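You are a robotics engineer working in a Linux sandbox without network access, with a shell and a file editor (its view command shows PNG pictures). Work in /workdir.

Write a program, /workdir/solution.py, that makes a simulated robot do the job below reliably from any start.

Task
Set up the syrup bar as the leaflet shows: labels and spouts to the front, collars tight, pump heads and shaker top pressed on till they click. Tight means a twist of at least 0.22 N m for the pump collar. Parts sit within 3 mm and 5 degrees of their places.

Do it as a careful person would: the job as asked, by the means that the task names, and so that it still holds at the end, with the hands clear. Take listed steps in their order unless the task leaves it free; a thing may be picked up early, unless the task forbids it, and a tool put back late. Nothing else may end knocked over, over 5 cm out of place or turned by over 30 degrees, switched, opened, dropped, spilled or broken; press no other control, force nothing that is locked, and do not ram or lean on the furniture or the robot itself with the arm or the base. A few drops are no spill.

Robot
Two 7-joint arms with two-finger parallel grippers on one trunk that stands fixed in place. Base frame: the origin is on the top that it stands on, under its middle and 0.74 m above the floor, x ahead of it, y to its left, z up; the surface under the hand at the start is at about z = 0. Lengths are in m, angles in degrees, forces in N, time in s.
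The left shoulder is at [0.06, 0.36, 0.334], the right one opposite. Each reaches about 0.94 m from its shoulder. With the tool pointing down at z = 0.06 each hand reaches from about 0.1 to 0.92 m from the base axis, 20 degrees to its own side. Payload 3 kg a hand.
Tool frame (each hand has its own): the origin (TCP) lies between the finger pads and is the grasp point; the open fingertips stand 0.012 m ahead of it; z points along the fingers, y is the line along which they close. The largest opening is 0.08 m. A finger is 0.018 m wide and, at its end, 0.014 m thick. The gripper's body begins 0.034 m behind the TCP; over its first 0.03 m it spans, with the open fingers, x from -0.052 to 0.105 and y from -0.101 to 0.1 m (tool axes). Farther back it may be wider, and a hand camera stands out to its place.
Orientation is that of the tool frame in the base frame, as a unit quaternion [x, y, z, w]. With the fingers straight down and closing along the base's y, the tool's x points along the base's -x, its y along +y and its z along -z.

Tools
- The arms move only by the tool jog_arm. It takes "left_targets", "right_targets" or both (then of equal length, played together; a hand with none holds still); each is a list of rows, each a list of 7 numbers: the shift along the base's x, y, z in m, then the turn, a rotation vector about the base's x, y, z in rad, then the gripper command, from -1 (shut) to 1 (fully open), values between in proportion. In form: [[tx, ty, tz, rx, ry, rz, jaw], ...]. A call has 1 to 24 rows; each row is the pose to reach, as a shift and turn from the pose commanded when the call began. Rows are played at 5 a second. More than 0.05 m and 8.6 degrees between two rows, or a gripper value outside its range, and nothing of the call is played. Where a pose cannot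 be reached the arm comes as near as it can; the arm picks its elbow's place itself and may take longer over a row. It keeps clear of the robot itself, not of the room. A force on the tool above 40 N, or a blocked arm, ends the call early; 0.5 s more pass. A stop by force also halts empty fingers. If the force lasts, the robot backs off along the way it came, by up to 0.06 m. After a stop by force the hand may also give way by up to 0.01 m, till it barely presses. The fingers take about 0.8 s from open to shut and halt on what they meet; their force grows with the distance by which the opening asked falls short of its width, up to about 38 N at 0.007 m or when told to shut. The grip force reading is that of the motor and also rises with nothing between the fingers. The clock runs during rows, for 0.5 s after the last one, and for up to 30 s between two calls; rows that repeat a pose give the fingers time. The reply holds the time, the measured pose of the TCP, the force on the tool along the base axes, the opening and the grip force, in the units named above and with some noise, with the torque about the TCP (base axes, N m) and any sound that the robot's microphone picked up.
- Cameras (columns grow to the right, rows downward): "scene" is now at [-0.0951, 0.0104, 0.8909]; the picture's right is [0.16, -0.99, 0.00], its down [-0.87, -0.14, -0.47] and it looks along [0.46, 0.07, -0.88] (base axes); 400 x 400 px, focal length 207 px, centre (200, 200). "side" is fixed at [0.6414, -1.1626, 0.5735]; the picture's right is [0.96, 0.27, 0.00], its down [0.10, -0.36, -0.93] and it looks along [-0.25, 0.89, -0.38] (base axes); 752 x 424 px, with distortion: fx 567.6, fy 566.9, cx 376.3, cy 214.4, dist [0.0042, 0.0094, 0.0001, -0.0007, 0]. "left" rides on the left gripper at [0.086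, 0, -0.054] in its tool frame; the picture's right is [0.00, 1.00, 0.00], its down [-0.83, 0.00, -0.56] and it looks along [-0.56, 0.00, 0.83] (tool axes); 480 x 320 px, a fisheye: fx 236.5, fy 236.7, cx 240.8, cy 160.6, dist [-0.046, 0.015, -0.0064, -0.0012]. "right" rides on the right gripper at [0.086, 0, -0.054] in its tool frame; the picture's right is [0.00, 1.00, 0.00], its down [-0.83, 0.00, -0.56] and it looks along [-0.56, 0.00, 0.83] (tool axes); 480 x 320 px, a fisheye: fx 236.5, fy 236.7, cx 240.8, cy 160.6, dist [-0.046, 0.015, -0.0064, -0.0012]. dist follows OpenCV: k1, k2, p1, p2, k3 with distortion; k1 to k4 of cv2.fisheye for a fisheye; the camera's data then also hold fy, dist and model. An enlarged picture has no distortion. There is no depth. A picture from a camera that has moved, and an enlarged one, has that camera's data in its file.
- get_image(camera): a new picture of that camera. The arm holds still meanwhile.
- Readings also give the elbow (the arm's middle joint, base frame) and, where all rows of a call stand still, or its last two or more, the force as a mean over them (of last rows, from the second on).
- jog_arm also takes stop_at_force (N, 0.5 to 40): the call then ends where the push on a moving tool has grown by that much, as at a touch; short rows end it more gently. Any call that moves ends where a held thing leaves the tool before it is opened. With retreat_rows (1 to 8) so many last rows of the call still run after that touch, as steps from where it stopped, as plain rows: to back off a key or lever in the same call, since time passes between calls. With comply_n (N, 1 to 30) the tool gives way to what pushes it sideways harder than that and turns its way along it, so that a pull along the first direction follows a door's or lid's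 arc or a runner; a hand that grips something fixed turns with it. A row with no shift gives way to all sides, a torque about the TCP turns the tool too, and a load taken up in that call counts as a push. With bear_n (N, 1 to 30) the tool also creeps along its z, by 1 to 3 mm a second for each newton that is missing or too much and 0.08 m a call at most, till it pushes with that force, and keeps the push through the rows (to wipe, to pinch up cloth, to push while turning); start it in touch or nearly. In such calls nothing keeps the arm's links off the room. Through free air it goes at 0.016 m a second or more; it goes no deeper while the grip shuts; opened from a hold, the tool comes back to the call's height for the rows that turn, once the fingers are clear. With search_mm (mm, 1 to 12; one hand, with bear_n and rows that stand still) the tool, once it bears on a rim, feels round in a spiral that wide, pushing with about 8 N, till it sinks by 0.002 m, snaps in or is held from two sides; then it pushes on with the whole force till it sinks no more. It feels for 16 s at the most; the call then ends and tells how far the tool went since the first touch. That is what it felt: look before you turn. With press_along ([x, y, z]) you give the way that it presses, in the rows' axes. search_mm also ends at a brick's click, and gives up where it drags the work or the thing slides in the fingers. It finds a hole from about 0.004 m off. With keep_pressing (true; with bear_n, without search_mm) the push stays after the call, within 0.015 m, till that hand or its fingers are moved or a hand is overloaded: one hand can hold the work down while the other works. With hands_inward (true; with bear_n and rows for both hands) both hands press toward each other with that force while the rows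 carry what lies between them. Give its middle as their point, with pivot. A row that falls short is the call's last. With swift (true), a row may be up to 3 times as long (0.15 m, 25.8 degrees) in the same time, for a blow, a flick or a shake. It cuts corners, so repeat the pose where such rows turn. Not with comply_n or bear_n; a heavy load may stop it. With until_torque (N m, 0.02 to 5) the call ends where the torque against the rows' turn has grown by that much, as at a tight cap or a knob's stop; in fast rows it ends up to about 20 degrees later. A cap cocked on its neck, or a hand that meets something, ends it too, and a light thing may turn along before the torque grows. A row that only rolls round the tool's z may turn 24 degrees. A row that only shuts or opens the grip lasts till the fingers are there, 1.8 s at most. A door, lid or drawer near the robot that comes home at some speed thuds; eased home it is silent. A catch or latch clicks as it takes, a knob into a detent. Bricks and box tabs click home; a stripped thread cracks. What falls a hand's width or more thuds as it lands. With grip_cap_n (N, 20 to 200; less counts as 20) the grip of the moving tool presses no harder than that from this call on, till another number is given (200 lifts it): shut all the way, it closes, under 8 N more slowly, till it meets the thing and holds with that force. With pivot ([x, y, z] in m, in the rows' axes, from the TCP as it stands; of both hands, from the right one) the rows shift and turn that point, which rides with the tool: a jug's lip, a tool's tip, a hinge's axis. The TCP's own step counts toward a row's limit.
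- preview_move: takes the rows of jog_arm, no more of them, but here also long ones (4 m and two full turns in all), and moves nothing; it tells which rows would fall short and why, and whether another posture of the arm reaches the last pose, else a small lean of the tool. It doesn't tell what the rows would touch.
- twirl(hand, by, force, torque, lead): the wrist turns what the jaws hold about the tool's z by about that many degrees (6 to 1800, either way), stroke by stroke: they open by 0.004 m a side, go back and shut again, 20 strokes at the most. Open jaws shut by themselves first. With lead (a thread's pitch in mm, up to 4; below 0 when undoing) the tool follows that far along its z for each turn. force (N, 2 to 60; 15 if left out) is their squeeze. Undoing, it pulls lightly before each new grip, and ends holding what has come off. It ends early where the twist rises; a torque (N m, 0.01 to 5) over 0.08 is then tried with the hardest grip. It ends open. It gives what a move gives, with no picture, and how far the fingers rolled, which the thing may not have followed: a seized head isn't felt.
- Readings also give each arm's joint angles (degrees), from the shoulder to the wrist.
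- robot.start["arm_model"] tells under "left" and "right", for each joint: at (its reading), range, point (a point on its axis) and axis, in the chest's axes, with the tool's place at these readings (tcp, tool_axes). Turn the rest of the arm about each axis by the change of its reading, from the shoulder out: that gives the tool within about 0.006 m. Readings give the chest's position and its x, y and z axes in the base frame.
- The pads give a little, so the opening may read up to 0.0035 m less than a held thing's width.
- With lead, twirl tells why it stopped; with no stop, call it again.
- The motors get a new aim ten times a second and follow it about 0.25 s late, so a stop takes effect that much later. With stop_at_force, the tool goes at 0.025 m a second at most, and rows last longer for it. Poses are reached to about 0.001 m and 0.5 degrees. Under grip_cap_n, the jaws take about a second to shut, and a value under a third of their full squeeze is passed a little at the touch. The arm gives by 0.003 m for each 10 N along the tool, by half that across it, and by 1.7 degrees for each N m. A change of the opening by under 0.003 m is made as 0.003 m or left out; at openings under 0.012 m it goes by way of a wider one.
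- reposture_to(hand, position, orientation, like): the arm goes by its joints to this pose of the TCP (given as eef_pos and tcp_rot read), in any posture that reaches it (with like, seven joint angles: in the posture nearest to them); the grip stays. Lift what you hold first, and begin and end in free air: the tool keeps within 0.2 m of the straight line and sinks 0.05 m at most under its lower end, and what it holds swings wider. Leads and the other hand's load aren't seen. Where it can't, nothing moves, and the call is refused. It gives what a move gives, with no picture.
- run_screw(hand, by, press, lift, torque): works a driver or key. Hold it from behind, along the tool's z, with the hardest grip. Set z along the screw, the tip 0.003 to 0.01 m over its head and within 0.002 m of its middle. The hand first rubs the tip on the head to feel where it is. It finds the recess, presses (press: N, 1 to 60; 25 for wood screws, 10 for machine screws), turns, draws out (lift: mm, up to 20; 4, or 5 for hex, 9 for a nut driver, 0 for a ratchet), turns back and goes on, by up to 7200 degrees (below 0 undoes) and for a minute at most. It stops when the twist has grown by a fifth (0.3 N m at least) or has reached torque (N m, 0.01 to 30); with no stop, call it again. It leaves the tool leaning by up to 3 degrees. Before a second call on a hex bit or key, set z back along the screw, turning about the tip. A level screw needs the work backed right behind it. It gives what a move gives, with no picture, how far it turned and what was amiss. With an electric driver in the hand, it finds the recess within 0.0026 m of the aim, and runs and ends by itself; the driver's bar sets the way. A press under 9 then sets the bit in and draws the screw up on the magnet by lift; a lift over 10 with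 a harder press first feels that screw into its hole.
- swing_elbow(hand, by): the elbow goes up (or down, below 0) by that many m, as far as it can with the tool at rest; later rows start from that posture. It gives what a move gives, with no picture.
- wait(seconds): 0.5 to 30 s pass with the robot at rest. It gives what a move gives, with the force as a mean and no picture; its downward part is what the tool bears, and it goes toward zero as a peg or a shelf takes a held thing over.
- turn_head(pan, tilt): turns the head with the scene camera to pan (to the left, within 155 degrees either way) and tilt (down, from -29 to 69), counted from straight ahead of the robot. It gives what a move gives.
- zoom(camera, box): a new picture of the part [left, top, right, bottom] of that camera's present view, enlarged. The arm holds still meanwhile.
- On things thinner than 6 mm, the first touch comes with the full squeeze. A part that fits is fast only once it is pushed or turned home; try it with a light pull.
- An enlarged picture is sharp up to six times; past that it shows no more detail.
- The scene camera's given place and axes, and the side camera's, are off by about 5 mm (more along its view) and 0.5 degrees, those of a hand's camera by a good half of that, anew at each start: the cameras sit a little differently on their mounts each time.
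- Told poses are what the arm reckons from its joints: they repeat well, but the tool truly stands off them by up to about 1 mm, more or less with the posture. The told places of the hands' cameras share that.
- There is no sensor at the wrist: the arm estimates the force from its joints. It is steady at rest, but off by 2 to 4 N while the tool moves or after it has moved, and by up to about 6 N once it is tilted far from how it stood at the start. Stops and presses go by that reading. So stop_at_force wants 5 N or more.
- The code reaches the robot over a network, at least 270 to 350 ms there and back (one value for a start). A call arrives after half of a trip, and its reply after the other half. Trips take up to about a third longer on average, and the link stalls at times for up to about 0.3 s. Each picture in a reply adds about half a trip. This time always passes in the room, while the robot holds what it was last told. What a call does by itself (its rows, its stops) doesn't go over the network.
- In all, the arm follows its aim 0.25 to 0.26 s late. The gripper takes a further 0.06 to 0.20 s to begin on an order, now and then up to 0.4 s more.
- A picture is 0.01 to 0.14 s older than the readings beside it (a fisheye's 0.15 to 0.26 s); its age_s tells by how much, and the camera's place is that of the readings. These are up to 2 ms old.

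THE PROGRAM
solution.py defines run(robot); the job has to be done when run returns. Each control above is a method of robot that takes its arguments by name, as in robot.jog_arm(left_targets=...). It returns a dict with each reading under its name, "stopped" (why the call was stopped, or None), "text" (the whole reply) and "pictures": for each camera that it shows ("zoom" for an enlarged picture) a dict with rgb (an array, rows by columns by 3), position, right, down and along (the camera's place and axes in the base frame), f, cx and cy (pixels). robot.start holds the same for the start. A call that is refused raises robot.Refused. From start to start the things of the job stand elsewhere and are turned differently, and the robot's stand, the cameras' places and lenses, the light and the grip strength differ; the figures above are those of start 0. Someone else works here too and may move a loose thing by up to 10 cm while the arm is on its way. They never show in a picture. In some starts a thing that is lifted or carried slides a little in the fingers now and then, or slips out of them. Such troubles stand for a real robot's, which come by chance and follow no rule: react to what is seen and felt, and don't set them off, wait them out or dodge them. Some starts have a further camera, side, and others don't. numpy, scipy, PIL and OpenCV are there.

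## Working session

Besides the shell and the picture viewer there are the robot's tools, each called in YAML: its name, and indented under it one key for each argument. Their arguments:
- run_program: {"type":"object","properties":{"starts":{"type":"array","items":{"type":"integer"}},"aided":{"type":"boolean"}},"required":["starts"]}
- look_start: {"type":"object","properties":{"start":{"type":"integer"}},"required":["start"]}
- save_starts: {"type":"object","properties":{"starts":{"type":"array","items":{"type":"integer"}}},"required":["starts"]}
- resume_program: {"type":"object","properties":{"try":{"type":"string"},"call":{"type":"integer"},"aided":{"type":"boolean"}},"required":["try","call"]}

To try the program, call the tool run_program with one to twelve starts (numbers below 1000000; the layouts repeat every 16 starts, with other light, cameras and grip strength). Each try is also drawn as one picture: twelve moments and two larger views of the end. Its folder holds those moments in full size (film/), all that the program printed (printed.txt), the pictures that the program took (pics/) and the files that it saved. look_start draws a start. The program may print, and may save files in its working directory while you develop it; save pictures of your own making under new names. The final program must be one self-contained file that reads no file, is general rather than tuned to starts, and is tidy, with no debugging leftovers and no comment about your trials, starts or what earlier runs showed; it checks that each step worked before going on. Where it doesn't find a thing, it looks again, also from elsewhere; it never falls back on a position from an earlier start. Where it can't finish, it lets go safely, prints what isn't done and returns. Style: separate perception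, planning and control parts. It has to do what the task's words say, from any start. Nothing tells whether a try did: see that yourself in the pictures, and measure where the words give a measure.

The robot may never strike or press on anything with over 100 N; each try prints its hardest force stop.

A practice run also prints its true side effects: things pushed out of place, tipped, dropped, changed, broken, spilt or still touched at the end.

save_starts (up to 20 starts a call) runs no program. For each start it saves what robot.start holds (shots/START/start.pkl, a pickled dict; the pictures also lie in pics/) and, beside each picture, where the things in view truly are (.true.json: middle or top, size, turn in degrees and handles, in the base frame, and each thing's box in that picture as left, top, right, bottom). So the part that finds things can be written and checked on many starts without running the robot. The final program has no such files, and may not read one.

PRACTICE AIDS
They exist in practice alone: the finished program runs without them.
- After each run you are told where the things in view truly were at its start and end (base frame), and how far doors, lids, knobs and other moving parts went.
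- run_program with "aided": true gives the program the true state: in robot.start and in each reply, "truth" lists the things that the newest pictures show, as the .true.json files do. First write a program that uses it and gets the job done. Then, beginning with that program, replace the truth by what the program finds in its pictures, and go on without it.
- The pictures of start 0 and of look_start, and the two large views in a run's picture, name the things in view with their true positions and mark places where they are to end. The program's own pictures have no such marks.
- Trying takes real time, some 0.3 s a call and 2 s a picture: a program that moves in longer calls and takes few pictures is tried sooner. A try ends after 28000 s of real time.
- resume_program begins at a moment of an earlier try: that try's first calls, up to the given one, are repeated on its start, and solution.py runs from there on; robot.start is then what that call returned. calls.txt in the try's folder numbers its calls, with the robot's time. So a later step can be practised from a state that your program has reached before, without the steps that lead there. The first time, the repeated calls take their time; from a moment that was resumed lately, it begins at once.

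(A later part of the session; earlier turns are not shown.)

```bash
cd /workdir; cat dev/p0_head.py dev/p1_shapes.py dev/p2a_fit.py
```

```text
"""Sets up the syrup bar as its leaflet shows.

The file has four parts: the shapes of the things, perception (finding things and measuring their
poses in pictures), planning (arm postures and collision-free ways) and control (moves, skills and
the order of the job). Lengths are in metres and angles in radians unless a name says otherwise.
"""
from contextlib import suppress
from dataclasses import dataclass, field, replace
from functools import cached_property

import cv2
import numpy as np
from scipy import ndimage
from scipy.sparse import csr_matrix
from scipy.sparse.csgraph import dijkstra
from scipy.spatial import cKDTree
from scipy.spatial.transform import Rotation

HANDS = ("left", "right")
OTHER = {"left": "right", "right": "left"}
UP = np.array([0.0, 0.0, 1.0])
DEG = np.pi / 180


class Trouble(Exception):
    """A step did not go as it should."""


def pose(position=(0, 0, 0), rotation=None):
    T = np.eye(4)
    T[:3, 3] = position
    if rotation is not None:
        T[:3, :3] = rotation
    return T


def turn(axis, angle):
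    return Rotation.from_euler(axis, angle).as_matrix()


def upright(x, y, z=0.0, yaw=0.0):
    return pose((x, y, z), turn("z", yaw))


def shifted(T, shift):
    return pose(T[:3, 3] + shift, T[:3, :3])


def raised(T, height):
    return shifted(T, height * UP)


def backed(T, distance):
    return shifted(T, -distance * T[:3, 2])


def inverse(T):
    return pose(-T[:3, :3].T @ T[:3, 3], T[:3, :3].T)


def apply(T, points):
    return np.asarray(points) @ T[:3, :3].T + T[:3, 3]


def yaw_of(T):
    return np.arctan2(T[1, 0] - T[0, 1], T[0, 0] + T[1, 1])


def lean_of(T):
    return np.arccos(np.clip(T[2, 2], -1, 1))


def wrap(angle, period=2 * np.pi):
    return (angle + period / 2) % period - period / 2


def unit(v):
    return v / (np.linalg.norm(v, axis=-1, keepdims=True) + 1e-12)


def rotation_between(A, B):
    """The rotation vector, in base axes, that takes pose A's axes to pose B's."""
    return Rotation.from_matrix(B[:3, :3] @ A[:3, :3].T).as_rotvec()


def apart(A, B):
    return np.linalg.norm(A[:2, 3] - B[:2, 3])


def tool_pose(position, heading, tilt=0.0):
    """Fingers down, the hand camera looking toward `heading`; `tilt` leans the fingers that way too."""
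    return pose(position, turn("z", heading) @ turn("y", np.pi - tilt))


@dataclass
class Solid:
    """A box, or with `radius` a box rounded in plan (an upright cylinder if it has no width)."""
    frame: np.ndarray
    half: tuple
    radius: float = 0.0

    def moved(self, T):
        return Solid(T @ self.frame, self.half, self.radius)


def box(x, y, z):
    bounds = np.array([x, y, z], float)
    return Solid(pose(bounds.mean(1)), tuple(np.diff(bounds)[:, 0] / 2))


def cylinder(radius, z, x=0.0, y=0.0):
    return Solid(pose((x, y, np.mean(z))), (0.0, 0.0, (z[1] - z[0]) / 2), radius)


def moved(solids, T):
    return [solid.moved(T) for solid in solids]


def distances(solids, points):
    """Signed distances from points (..., 3) to each solid: (..., len(solids))."""
    frames = np.array([s.frame for s in solids], np.float32)
    axes = frames[:, :3, :3].transpose(1, 2, 0).reshape(3, -1)
    origins = np.einsum("sij,si->js", frames[:, :3, :3], frames[:, :3, 3])
    flat = np.asarray(points, np.float32).reshape(-1, 3)
    d = np.abs((flat @ axes).reshape(len(flat), 3, -1) - origins) - np.array([s.half for s in solids], np.float32).T
    plan = (np.hypot(np.maximum(d[:, 0], 0), np.maximum(d[:, 1], 0)) + np.minimum(np.maximum(d[:, 0], d[:, 1]), 0)
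            - np.array([s.radius for s in solids], np.float32))
    out = np.hypot(np.maximum(plan, 0), np.maximum(d[:, 2], 0)) + np.minimum(np.maximum(plan, d[:, 2]), 0)
    return out.reshape(np.shape(points)[:-1] + (len(solids),))


# ======================================================================================================
# The things. A thing's frame stands at the middle of its foot, z up, with its front toward -y.
# ======================================================================================================

def segment(a, b, spacing):
    a, b = np.array(a, float), np.array(b, float)
    count = max(2, int(np.linalg.norm(b - a) / spacing))
    t = (np.arange(count)[:, None] + 0.75) / (count + 0.5)
    return np.hstack([a + t * (b - a), np.tile(unit(b - a), (count, 1))])


def circle(radius, z, count, x=0.0, y=0.0):
    angle = np.arange(count) * 2 * np.pi / count
    c, s, one = np.cos(angle), np.sin(angle), np.ones(count)
    return np.stack([x + radius * c, y + radius * s, z * one, -s, c, 0 * one], 1)


def rectangle(x, y, z, spacing, corner=0.0):
    return ([segment((x[0] + corner, v, z), (x[1] - corner, v, z), spacing) for v in y]
            + [segment((u, y[0] + corner, z), (u, y[1] - corner, z), spacing) for u in x])


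def span(middle, half):
    return middle - half, middle + half


def walls(x, y, z, thickness):
    return [box((x[0], x[0] + thickness), y, z), box((x[1] - thickness, x[1]), y, z),
            box(x, (y[0], y[0] + thickness), z), box(x, (y[1] - thickness, y[1]), z)]


@dataclass(eq=False)
class Shape:
    """`creases` are rows of edge points with their tangents and `barrels` (radius, z0, z1, x, y) the round parts
    whose outline is seen. `opaque` solids hide what lies behind them and `bulk` is kept clear of. `lid` is the height of
    the level face that is looked for, and the edges repeat after a turn by `symmetry` (0 for any turn)."""
    name: str
    creases: list
    opaque: list
    bulk: list
    barrels: list = field(default_factory=list)
    lid: float = 0.0
    symmetry: float = 0.0

    @property
    def points(self):
        return np.vstack(self.creases)[:, :3]

    @property
    def radius(self):
        return np.linalg.norm(self.points[:, :2], axis=1).max()

    def edges(self, eye):
        rows = list(self.creases)
        for radius, z0, z1, *middle in self.barrels:
            dx, dy = eye[:2] - middle
            for side in (-1, 1) if np.hypot(dx, dy) > 2 * radius else ():
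                angle = np.arctan2(dy, dx) + side * np.arccos(radius / np.hypot(dx, dy))
                outward = np.array([np.cos(angle), np.sin(angle)])
                if (outward * middle >= 0).all():
                    x, y = middle + radius * outward
                    rows.append(segment((x, y, z0), (x, y, z1), max((radius + np.hypot(*middle) / 2) / 6, 0.001)))
        return rows


FLOOR_Z = 0.016
POCKET_X, POCKET_Y = (-0.152, -0.076, 0.0, 0.076), 0.0255
RING_X, TROUGH_X, TROUGH_Y = 0.152, -0.038, -0.0335


def stand_shape():
    plate = span(0, 0.1948), span(0, 0.0623)
    rim, bed = (span(TROUGH_X, 0.15), span(TROUGH_Y, 0.025)), (span(TROUGH_X, 0.146), span(TROUGH_Y, 0.021))
    creases = rectangle(*plate, FLOOR_Z - 0.0003, 0.005, 0.003) + rectangle(*plate, 0.0003, 0.005, 0.003)
    creases += rectangle(*rim, 0.022, 0.008) + rectangle(*bed, 0.022, 0.008) + rectangle(*bed, FLOOR_Z, 0.008)
    creases += [circle(0.0276, 0.036, 36, RING_X, POCKET_Y), circle(0.0247, 0.036, 36, RING_X, POCKET_Y),
                circle(0.0276, FLOOR_Z, 24, RING_X, POCKET_Y)]
    opaque = [box(*plate, (0.001, FLOOR_Z - 0.001)), cylinder(0.0276, (0.01, 0.036), RING_X, POCKET_Y)] + walls(*rim, (0.01, 0.022), 0.004)
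    for x in POCKET_X:
        for half, z, spacing in ((0.031, 0.044, 0.005), (0.028, 0.044, 0.005), (0.031, FLOOR_Z, 0.008), (0.026, FLOOR_Z, 0.008)):
            creases += rectangle(span(x, half), span(POCKET_Y, half), z, spacing)
        opaque += walls(span(x, 0.031), span(POCKET_Y, 0.031), (0.01, 0.044), 0.003)
    bulk = [box(*plate, (0, 0.022)), box((-0.183, 0.107), span(POCKET_Y, 0.031), (0, 0.044)),
            cylinder(0.028, (0, 0.036), RING_X, POCKET_Y)]
    return Shape("stand", creases, opaque, bulk, lid=FLOOR_Z, symmetry=2 * np.pi)


def flask_shape(name):
    top, foot, core = span(0, 0.0245), span(0, 0.025), span(0, 0.0232)
    creases = rectangle(top, top, 0.103, 0.002, 0.004) + rectangle(foot, foot, 0.001, 0.004, 0.005)
    creases += [circle(0.014, 0.1343, 20), circle(0.0107, 0.134, 14), circle(0.023, 0.1028, 28)]
    barrels = [(0.014, 0.117, 0.134, 0, 0)] + [(0.005, 0.004, 0.098, x, y) for x in span(0, 0.02) for y in span(0, 0.02)]
    opaque = [box(core, core, (0.001, 0.103)), cylinder(0.0135, (0.1, 0.133))]
    return Shape(name, creases, opaque, [box(top, top, (0, 0.103)), cylinder(0.015, (0.1, 0.135))], barrels, 0.103, np.pi / 2)


def round_shape(name, steps, rings, lid):
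    """A turned part from its steps (radius, z0, z1) and its visible rings (radius, z)."""
    solids = [cylinder(radius, (z0, z1)) for radius, z0, z1 in steps]
    creases = [circle(radius, z, int(16 + 1800 * radius)) for radius, z in rings]
    return Shape(name, creases, solids, solids, [(*step, 0, 0) for step in steps], lid)


def stacked(lower, upper, height):
    """The shape of one turned part with another on it."""
    lift = upright(0, 0, height)
    return replace(lower, creases=lower.creases + [rows + [0, 0, height, 0, 0, 0] for rows in upper.creases],
                   opaque=lower.opaque + moved(upper.opaque, lift),
                   barrels=lower.barrels + [np.add(barrel, (0, height, height, 0, 0)) for barrel in upper.barrels])


def head_shape():
    body = round_shape("pump head", [(0.014, 0, 0.0188)], [(0.014, 0.0188), (0.012, 0.0209), (0.014, 0.0136), (0.014, 0.0)], 0.02)
    spout = [segment((x, -0.015, z), (x, -0.055, z), 0.0015) for x in span(0, 0.004) for z in (0.019, 0.012)]
    tip = segment((-0.004, -0.0549, 0.019), (0.004, -0.0549, 0.019), 0.0015)
    solids = body.bulk + [box(span(0, 0.004), (-0.055, -0.01), (0.012, 0.019))]
    return replace(body, creases=body.creases + spout + [tip], opaque=solids, bulk=solids, symmetry=2 * np.pi)


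def top_shape():
    rings = [(0.0231, z) for z in (0.0, 0.0121, 0.014, 0.0161)] + [(0.0215, 0.0177)]
    body = round_shape("shaker top", [(0.0232, 0.0, 0.0161)], rings, 0.0177)
    dots = [circle(0.0015, 0.0177, 6, *middle[:2]) for radius, count in ((0, 1), (0.0068, 6), (0.0136, 12))
            for middle in circle(radius, 0, count)]
    solids = body.bulk + [cylinder(0.0213, (0.016, 0.0177))]
    return replace(body, creases=body.creases + dots, opaque=solids, bulk=solids, symmetry=np.pi / 3)


def trough_shape():
    x, y = span(0, 0.145), span(0, 0.02)
    creases = (rectangle(x, y, 0.0195, 0.002, 0.006) + rectangle(span(0, 0.1435), span(0, 0.0185), 0.0198, 0.002, 0.006)
               + rectangle(x, y, 0.001, 0.004, 0.006))
    creases = [rows[::3] if len(rows) > 30 else rows for rows in creases]
    return Shape("drip trough", creases, [box(x, y, (0, 0.0195))], walls(x, y, (0, 0.02), 0.0015), lid=0.02, symmetry=np.pi)


def rack_shape():
    x, y = span(0, 0.109), span(0, 0.0217)
    creases = rectangle(x, y, RACK_Z, 0.004) + [circle(0.0136, RACK_Z + 0.0015, 16, hole) for hole in RACK_HOLES]
    return Shape("rack", creases, [box(x, y, (RACK_Z - 0.012, RACK_Z))], [box(x, span(0, 0.031), (0, RACK_Z))],
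                 lid=RACK_Z, symmetry=np.pi)


def leaflet_shape():
    lean = pose(rotation=turn("x", 60 * DEG))
    flat = rectangle(span(0, 0.212), (0, 0.302), 0, 0.008) + rectangle((0.01, 0.196), (0.015, 0.074), 0, 0.003)
    creases = [np.hstack([apply(lean, rows[:, :3]), apply(lean, rows[:, 3:])]) for rows in flat]
    bulk = [box(span(0, 0.214), (0, 0.306), (-0.02, 0)).moved(lean), box(span(0, 0.214), (0.12, 0.2), (0, 0.2))]
    return Shape("leaflet", creases, bulk[:1], bulk, symmetry=2 * np.pi)


RACK_Z, RACKED_Z, RACK_HOLES = 0.122, 0.006, (-0.078, -0.026, 0.026, 0.078)
STAND, TROUGH, HEAD, TOP = stand_shape(), trough_shape(), head_shape(), top_shape()
FLASKS = [flask_shape(flavour + " flask") for flavour in ("cake batter", "chocolate", "raspberry", "mint")]
RACK, LEAFLET = rack_shape(), leaflet_shape()
PUMP = round_shape("pump", [(0.003, 0.001, 0.064), (0.009, 0.081, 0.116), (0.0136, 0.116, 0.1175), (0.006, 0.1175, 0.145), (0.004, 0.146, 0.155)],
                   [(0.003, 0.0005), (0.0135, 0.1175), (0.006, 0.1448), (0.004, 0.155), (0.003, 0.156)], 0.1175)
COLLAR = round_shape("pump collar", [(0.0184, 0.0, 0.013)], [(0.0177, 0.0171), (0.0065, 0.0171), (0.0182, 0.0)], 0.017)
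COLLAR.opaque = COLLAR.bulk = COLLAR.bulk + [cylinder(0.0177, (0.013, 0.0171))]
SHAKER = round_shape("sprinkle shaker", [(0.022, 0.002, 0.0547)],
                     [(0.022, 0.0), (0.022, 0.0547), (0.0188, 0.0575), (0.0165, 0.0575), (0.0196, 0.0666), (0.0166, 0.0676)], 0.03)
SHAKER.bulk = SHAKER.bulk + [cylinder(0.0196, (0.054, 0.068))]
COLLAR_Z = 0.1035
COLLARED_PUMP = stacked(PUMP, COLLAR, COLLAR_Z)


# ======================================================================================================
# Perception, part 1: pictures, and poses measured from the edges in them
# ======================================================================================================

CAMERA_ON_TOOL = pose((0.086, 0, -0.054), np.array([[0, -0.8272, -0.5619], [1, 0, 0], [0, -0.5619, 0.8272]]))
RESTING = np.array([0.02, 0.02, 0.0002, 0.001, 0.001, 0.5])
UNCALIBRATED = np.array([0.02, 0.02, 0.004, 0.005, 0.005, 0.5])
HELD_FIRM = np.array([0.001, 0.001, 0.0004, 0.007, 0.007, 0.03])
HELD_LOOSELY = np.array([0.004, 0.001, 0.004, 0.01, 0.08, 0.1])


def twist(values):
    return pose(values[:3], Rotation.from_rotvec(values[3:]).as_matrix())


def sample(image, uv):
    flat = np.asarray(uv, np.float32).reshape(-1, 2)
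    padded = np.resize(flat, (max(1, -(-len(flat) // 1024)), 1024, 2))
    values = cv2.remap(image, padded, None, cv2.INTER_LINEAR, borderMode=cv2.BORDER_REPLICATE)
    return values.reshape((-1,) + image.shape[2:])[:len(flat)].reshape(np.shape(uv)[:-1] + image.shape[2:])


def hidden(points, eye, solids, slack=0.0003):
    """Which points have one of the solids between them and the eye."""
    result = np.zeros(len(points), bool)
    if not len(solids):
        return result
    centres = np.array([solid.frame[:3, 3] for solid in solids]) - eye
    sizes = np.linalg.norm([np.add(solid.half, (solid.radius, 0, 0)) for solid in solids], axis=1)
    grazed = (centres ** 2).sum(1)[:, None] - (centres @ unit(points - eye).T) ** 2 < sizes[:, None] ** 2
    for k in np.flatnonzero(grazed.any(1)):
        solid, back, chosen = solids[k], inverse(solids[k].frame), grazed[k] & ~result
        start = apply(back, points[chosen])
        ray = apply(back, eye) - start + 1e-9
        half = np.array(solid.half) + [solid.radius, solid.radius, 0] - slack
        a, b = (-half - start) / ray, (half - start) / ray
        enter, leave = np.minimum(a, b).max(1), np.maximum(a, b).min(1)
        if solid.radius:
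            square = (ray[:, :2] ** 2).sum(1)
            middle = -(start[:, :2] * ray[:, :2]).sum(1) / square
            reach = middle ** 2 - ((start[:, :2] ** 2).sum(1) - half[0] ** 2) / square
            enter = np.maximum(enter, middle - np.sqrt(np.maximum(reach, 0)))
            leave = np.minimum(leave, middle + np.sqrt(np.maximum(reach, 0)))
        result[chosen] = np.maximum(enter, 0) < np.minimum(leave, 1)
    return result


@dataclass
class Tones:
    """The smoothed logarithm of a picture's colours, with the size of its slope's noise."""
    image: np.ndarray
    noise: float
    blur: float

    @cached_property
    def edges(self):
        """For each pixel, twice the direction across an edge, as a vector that is as long as the edge is clear."""
        gx, gy = (cv2.Sobel(self.image, cv2.CV_32F, *order, scale=1 / 8) for order in ((1, 0), (0, 1)))
        xx, yy, xy = (np.einsum("ijk,ijk->ij", a, b) for a, b in ((gx, gx), (gy, gy), (gx, gy)))
        window = 2 * int(self.blur + 0.5) + 1
        scale = cv2.dilate(xx + yy, np.ones((window, window))) + (2.5 * self.noise) ** 2
        return np.dstack([(xx - yy) / scale, 2 * xy / scale]).astype(np.float32)


class Picture:
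    """A picture with its camera. `mount` corrects the told pose; `blockers` are solids that may hide things."""

    def __init__(self, data, camera, mount=np.eye(4), blockers=()):
        self.rgb, self.camera, self.blockers = data["rgb"], camera, list(blockers)
        axes = Rotation.from_matrix(np.column_stack([data["right"], data["down"], data["along"]])).as_matrix()
        self.told = pose(data["position"], axes)
        self.pose = self.told @ mount
        self.focal = np.array([data["f"], data.get("fy", data["f"])])
        self.centre = np.array([data["cx"], data["cy"]]) - (0.5 if camera == "scene" else 0.0)
        self.fisheye = data["dist"] if data.get("model") == "fisheye" else None
        self.size = np.array(self.rgb.shape[1::-1])
        self.logarithm = np.log(self.rgb + np.float32(0.15 * np.percentile(self.rgb[::4, ::4], 75) + 2))
        self._tones = {}

    @property
    def eye(self):
        return self.pose[:3, 3]

    def project(self, points):
        local = (points - self.eye) @ self.pose[:3, :3]
        if self.fisheye is None:
            return local[..., :2] / np.maximum(local[..., 2:], 1e-4) * self.focal + self.centre
        radius = np.linalg.norm(local[..., :2], axis=-1, keepdims=True) + 1e-12
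        angle = np.minimum(np.arctan2(radius, local[..., 2:]), 1.4)
        bent = angle * np.polyval(np.r_[self.fisheye[::-1], 1], angle ** 2)
        return local[..., :2] / radius * bent * self.focal + self.centre

    def shows(self, uv, border=3):
        u, v = np.moveaxis(uv, -1, 0)
        inside = (u > border) & (v > border) & (u < self.size[0] - 1 - border) & (v < self.size[1] - 1 - border)
        return inside if self.fisheye is None else inside & (np.linalg.norm(uv - self.centre, axis=-1) < 0.48 * self.size[0])

    def grain(self, point):
        """The size of a pixel at this point."""
        return np.linalg.norm(point - self.eye) / self.focal[0]

    def tones(self, blur):
        blur = 2 ** (round(2 * np.log2(max(blur, 0.7))) / 2)
        if blur not in self._tones:
            image = cv2.GaussianBlur(self.logarithm, (0, 0), blur)
            noise = np.median(np.linalg.norm(np.diff(image[::5], axis=1), axis=-1)) + 0.004 / blur
            self._tones[blur] = Tones(image, noise, blur)
        return self._tones[blur]


class Outline:
    """The edge points of a shape at pose T that a picture shows, or with `whole` all that face its camera."""

    def __init__(self, shape, T, picture, whole=False):
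        eye = apply(inverse(T), picture.eye)
        rows = np.vstack(shape.edges(eye))
        keep = ~hidden(rows[:, :3], eye, shape.opaque) & (np.abs((unit(rows[:, :3] - eye) * rows[:, 3:]).sum(1)) < 0.96)
        if not whole:
            points = apply(T, rows[keep, :3])
            keep[keep] = picture.shows(picture.project(points)) & ~hidden(points, picture.eye, picture.blockers)
        self.picture, self.index, self.local = picture, np.flatnonzero(keep), rows[keep]
        self.place(T)

    def place(self, T):
        self.points = apply(T, self.local[:, :3])
        self.uv = self.picture.project(self.points)
        self.along = unit(self.picture.project(self.points + 1e-5 * self.local[:, 3:] @ T[:3, :3].T) - self.uv)
        self.across = self.along[:, ::-1] * [1, -1]

    def match(self, reach):
        """For each point: how far off the likeliest edge within `reach` lies, how sure that is, and
        the direction in space in which that distance is counted."""
        picture = self.picture
        slopes = np.stack([((picture.project(self.points + 1e-5 * axis) - self.uv) * self.across).sum(1) / 1e-5
                           for axis in np.eye(3)], 1)
        scale = np.linalg.norm(slopes, axis=1)
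        pixels = max(reach * np.median(scale), 1.3)
        blur = max(pixels / 5, 0.8)
        tones = picture.tones(blur)
        steps = np.arange(-pixels - 1.5 * blur, pixels + 1.6 * blur, blur / 2)
        steps -= steps.mean()
        strip = (self.uv[:, None, None] + steps[:, None, None] * self.across[:, None, None]
                 + blur * np.array([-3, -1, 1, 3])[:, None] * self.along[:, None, None])
        slope = np.gradient(sample(tones.image, strip), blur / 2, axis=1)
        strength = np.linalg.norm(slope.mean(2), axis=-1)
        ragged = slope.var(2).sum(-1)[:, 1:-1]
        before, here, after = strength[:, :-2], strength[:, 1:-1], strength[:, 2:]
        offsets = steps[1:-1] + blur / 4 * np.clip((after - before) / np.maximum(2 * here - before - after, 1e-9), -1, 1)
        clear = np.where((here > before) & (here >= after), here ** 2 / (here ** 2 + (1.5 * tones.noise) ** 2 + 2 * ragged), 0)
        merit = clear * (here / strength.max(1, keepdims=True).clip(1e-9)) ** 0.7 * np.exp(-(offsets / pixels) ** 2)
        best = (np.arange(len(merit)), merit.argmax(1))
        sure = clear[best] * np.clip(1 - (offsets[best] / pixels) ** 2, 0, 1) ** 2
        return offsets[best] / scale, sure, slopes / scale[:, None]


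@dataclass
class Fit:
    pose: np.ndarray
    support: float
    count: int


def levers(points, directions, frame):
    """How a distance along each direction grows with a twist of the points in `frame`."""
    return np.hstack([directions @ frame[:3, :3], np.cross(points - frame[:3, 3], directions) @ frame[:3, :3]])


def refine(shape, T, pictures, freedom=RESTING, reach=0.002, axes=None, expected=None):
    """Draws the shape's edges onto those in the pictures. `freedom` is how far the pose is likely to be
    from `expected`, as shifts and turns in the frame `axes`."""
    expected = T if expected is None else expected
    axes = expected if axes is None else axes
    change = inverse(axes) @ T @ inverse(expected) @ axes
    state = np.r_[change[:3, 3], Rotation.from_matrix(change[:3, :3]).as_rotvec()]
    finest = max(0.0004, 1.3 * min(p.grain(T[:3, 3]) for p in pictures))
    fit = Fit(T, 0.0, 0)
    for window in np.r_[np.geomspace(max(reach, finest), finest, 6), finest, finest]:
        normal, pull, sures = np.diag(freedom ** -2.0), -state / freedom ** 2, []
        for outline in (Outline(shape, T, picture) for picture in pictures):
            if len(outline.points) > 5:
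                offsets, sure, directions = outline.match(window)
                J = levers(outline.points, directions, shifted(axes, axes[:3, :3] @ state[:3]))
                weight = sure * min(1, 100 / len(sure)) / (0.6 * window) ** 2
                normal, pull = normal + J.T @ (J * weight[:, None]), pull + J.T @ (weight * offsets)
                sures.append(sure)
        if not sures:
            break
        state = state + np.linalg.solve(normal, pull)
        T = axes @ twist(state) @ inverse(axes) @ expected
        fit = Fit(T, np.concatenate(sures).mean(), sum(map(len, sures)))
    return fit


def search(shape, guesses, shifts, picture, step, keep=3):
    """The poses among all guesses, each moved by all shifts, whose edges lie best on the picture's."""
    edges = picture.tones(0.7 * step / picture.grain(guesses[0][:3, 3])).edges
    scores = np.zeros((len(guesses), len(shifts)))
    for k, T in enumerate(guesses):
        outline = Outline(shape, T, picture)
        every = len(outline.points) // 120 + 1
        points, (nx, ny) = outline.points[::every], outline.across[::every].T
        uv = picture.project(points + shifts[:, None])
        seen = picture.shows(uv)
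        agreement = np.einsum("spk,kp->sp", sample(edges, uv), [nx * nx - ny * ny, 2 * nx * ny])
        scores[k] = (agreement * seen).sum(1) / (seen.sum(1) + 10)
    found = []
    for _ in range(keep):
        k, i = np.unravel_index(scores.argmax(), scores.shape)
        found.append(shifted(guesses[k], shifts[i]))
        near = [j for j, T in enumerate(guesses) if np.linalg.norm(rotation_between(T, guesses[k])) < 15 * DEG]
        scores[np.ix_(near, np.linalg.norm(shifts - shifts[i], axis=1) < 2.5 * step)] = -1
    return found


def grid_of(step, *spans):
    """Shifts within an ellipse whose half axes are the given vectors."""
    counts = [max(1, int(round(np.linalg.norm(v) / step))) for v in spans]
    t = np.stack(np.meshgrid(*[np.linspace(-1, 1, 2 * n + 1) for n in counts]), -1).reshape(-1, len(spans))
    return t[np.linalg.norm(t, axis=1) < 1.1] @ np.array(spans)


def locate(shape, T, picture, radius, swing=0.0, freedom=RESTING):
    """The best fit of an upright shape within `radius` of T, and turned by up to `swing` from it."""
    step = max(radius / 14, 0.0007, 0.8 * picture.grain(T[:3, 3]))
    swing = min(swing, shape.symmetry / 2)
    count = int(np.ceil(swing * shape.radius / (2 * step)))
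    guesses = [T @ upright(0, 0, 0, yaw) for yaw in np.linspace(-swing, swing, 2 * count + 1) * (count > 0)]
    if freedom[2] > 0.002:
        guesses = [shifted(G, depth * picture.pose[:3, 2]) for G in guesses for depth in freedom[2] * np.linspace(-2, 2, 7)]
    starts = search(shape, guesses, grid_of(step, (radius, 0, 0), (0, radius, 0)), picture, step)
    return max((refine(shape, start, [picture], freedom, 2 * step) for start in starts), key=lambda fit: fit.support)


def locate_in_hand(shape, T, tool, picture):
    """The fit of a shape that was held at T. It may have rolled between the pads, and where that fits clearly better,
    it is taken to have slid along them or swung between them."""
    rolls = {HEAD: 18, **{flask: 9 for flask in FLASKS}}.get(shape, 0)
    rolled = [T @ upright(0, 0, 0, yaw * DEG) for yaw in range(-rolls, rolls + 1, 2)]
    starts = [T] + search(shape, rolled, grid_of(0.0007, 0.0014 * tool[:3, 0], 0.0014 * tool[:3, 1]), picture, 0.0007, 1)
    firm = max((refine(shape, start, [picture], HELD_FIRM, 0.0012, tool) for start in starts), key=lambda fit: fit.support)
    pitches = np.linspace(-1, 1, 2 * int(np.linalg.norm(T[:3, 3] - tool[:3, 3]) / 0.015 + shape.radius / 0.02) + 3) * 9 * DEG
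    guesses = [tool @ pose(rotation=turn("y", pitch)) @ inverse(tool) @ G for pitch in pitches for G in [firm.pose] + rolled[::2] * (rolls > 0)]
    down = unit(np.cross(np.cross(UP, tool[:3, 1]), tool[:3, 1]))
    shifts = grid_of(0.0008, 0.006 * np.cross(down, tool[:3, 1]), 0.014 * down) + 0.007 * down
    starts = [firm.pose] + search(shape, guesses, shifts, picture, 0.0008, 4)
    slid = max((refine(shape, start, [picture], HELD_LOOSELY, 0.0015, tool) for start in starts), key=lambda fit: fit.support)
    return slid if slid.support > firm.support + 0.12 else firm


def calibrate(shape, pictures, seen_at, known=None):
    """Fits a resting shape's pose, unless it is `known`, together with the error of the camera's mount, starting
    from where each picture by itself shows it. Returns the fit and the mount."""
    spread = np.r_[RESTING if known is None else [0.0003] * 6, [0.003] * 3, [0.006] * 3]
    state = np.zeros(12)
    T = upright(*seen_at[0][:2, 3], 0, yaw_of(seen_at[0])) if known is None else known
    in_camera = [inverse(picture.pose) @ seen for picture, seen in zip(pictures, seen_at)]
    for round_, window in enumerate((0.001, 0.001, 0.001, 0.001, 0.001, 0.0008, 0.0008)):
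        normal, pull, sures = np.diag(spread ** -2.0), -state / spread ** 2, []
        for picture, seen in zip(pictures, in_camera):
            picture.pose = picture.told @ twist(state[6:])
            joint = T @ twist(state[:6])
            outline = Outline(shape, picture.pose @ seen if round_ < 4 else joint, picture)
            offsets, sure, directions = outline.match(window)
            offsets = offsets + ((outline.points - apply(joint, outline.local[:, :3])) * directions).sum(1)
            J = np.hstack([levers(outline.points, directions, joint), -levers(outline.points, directions, picture.pose)])
            weight = sure * min(1, 30 / len(sure)) / 0.0007 ** 2 / (1 + (round_ > 1) * (offsets / 0.001) ** 2)
            normal, pull = normal + J.T @ (J * weight[:, None]), pull + J.T @ (weight * offsets)
            sures.append(sure)
        state = state + np.linalg.solve(normal, pull)
    return Fit(T @ twist(state[:6]), min(sure.mean() for sure in sures), sum(map(len, sures))), twist(state[6:])
```

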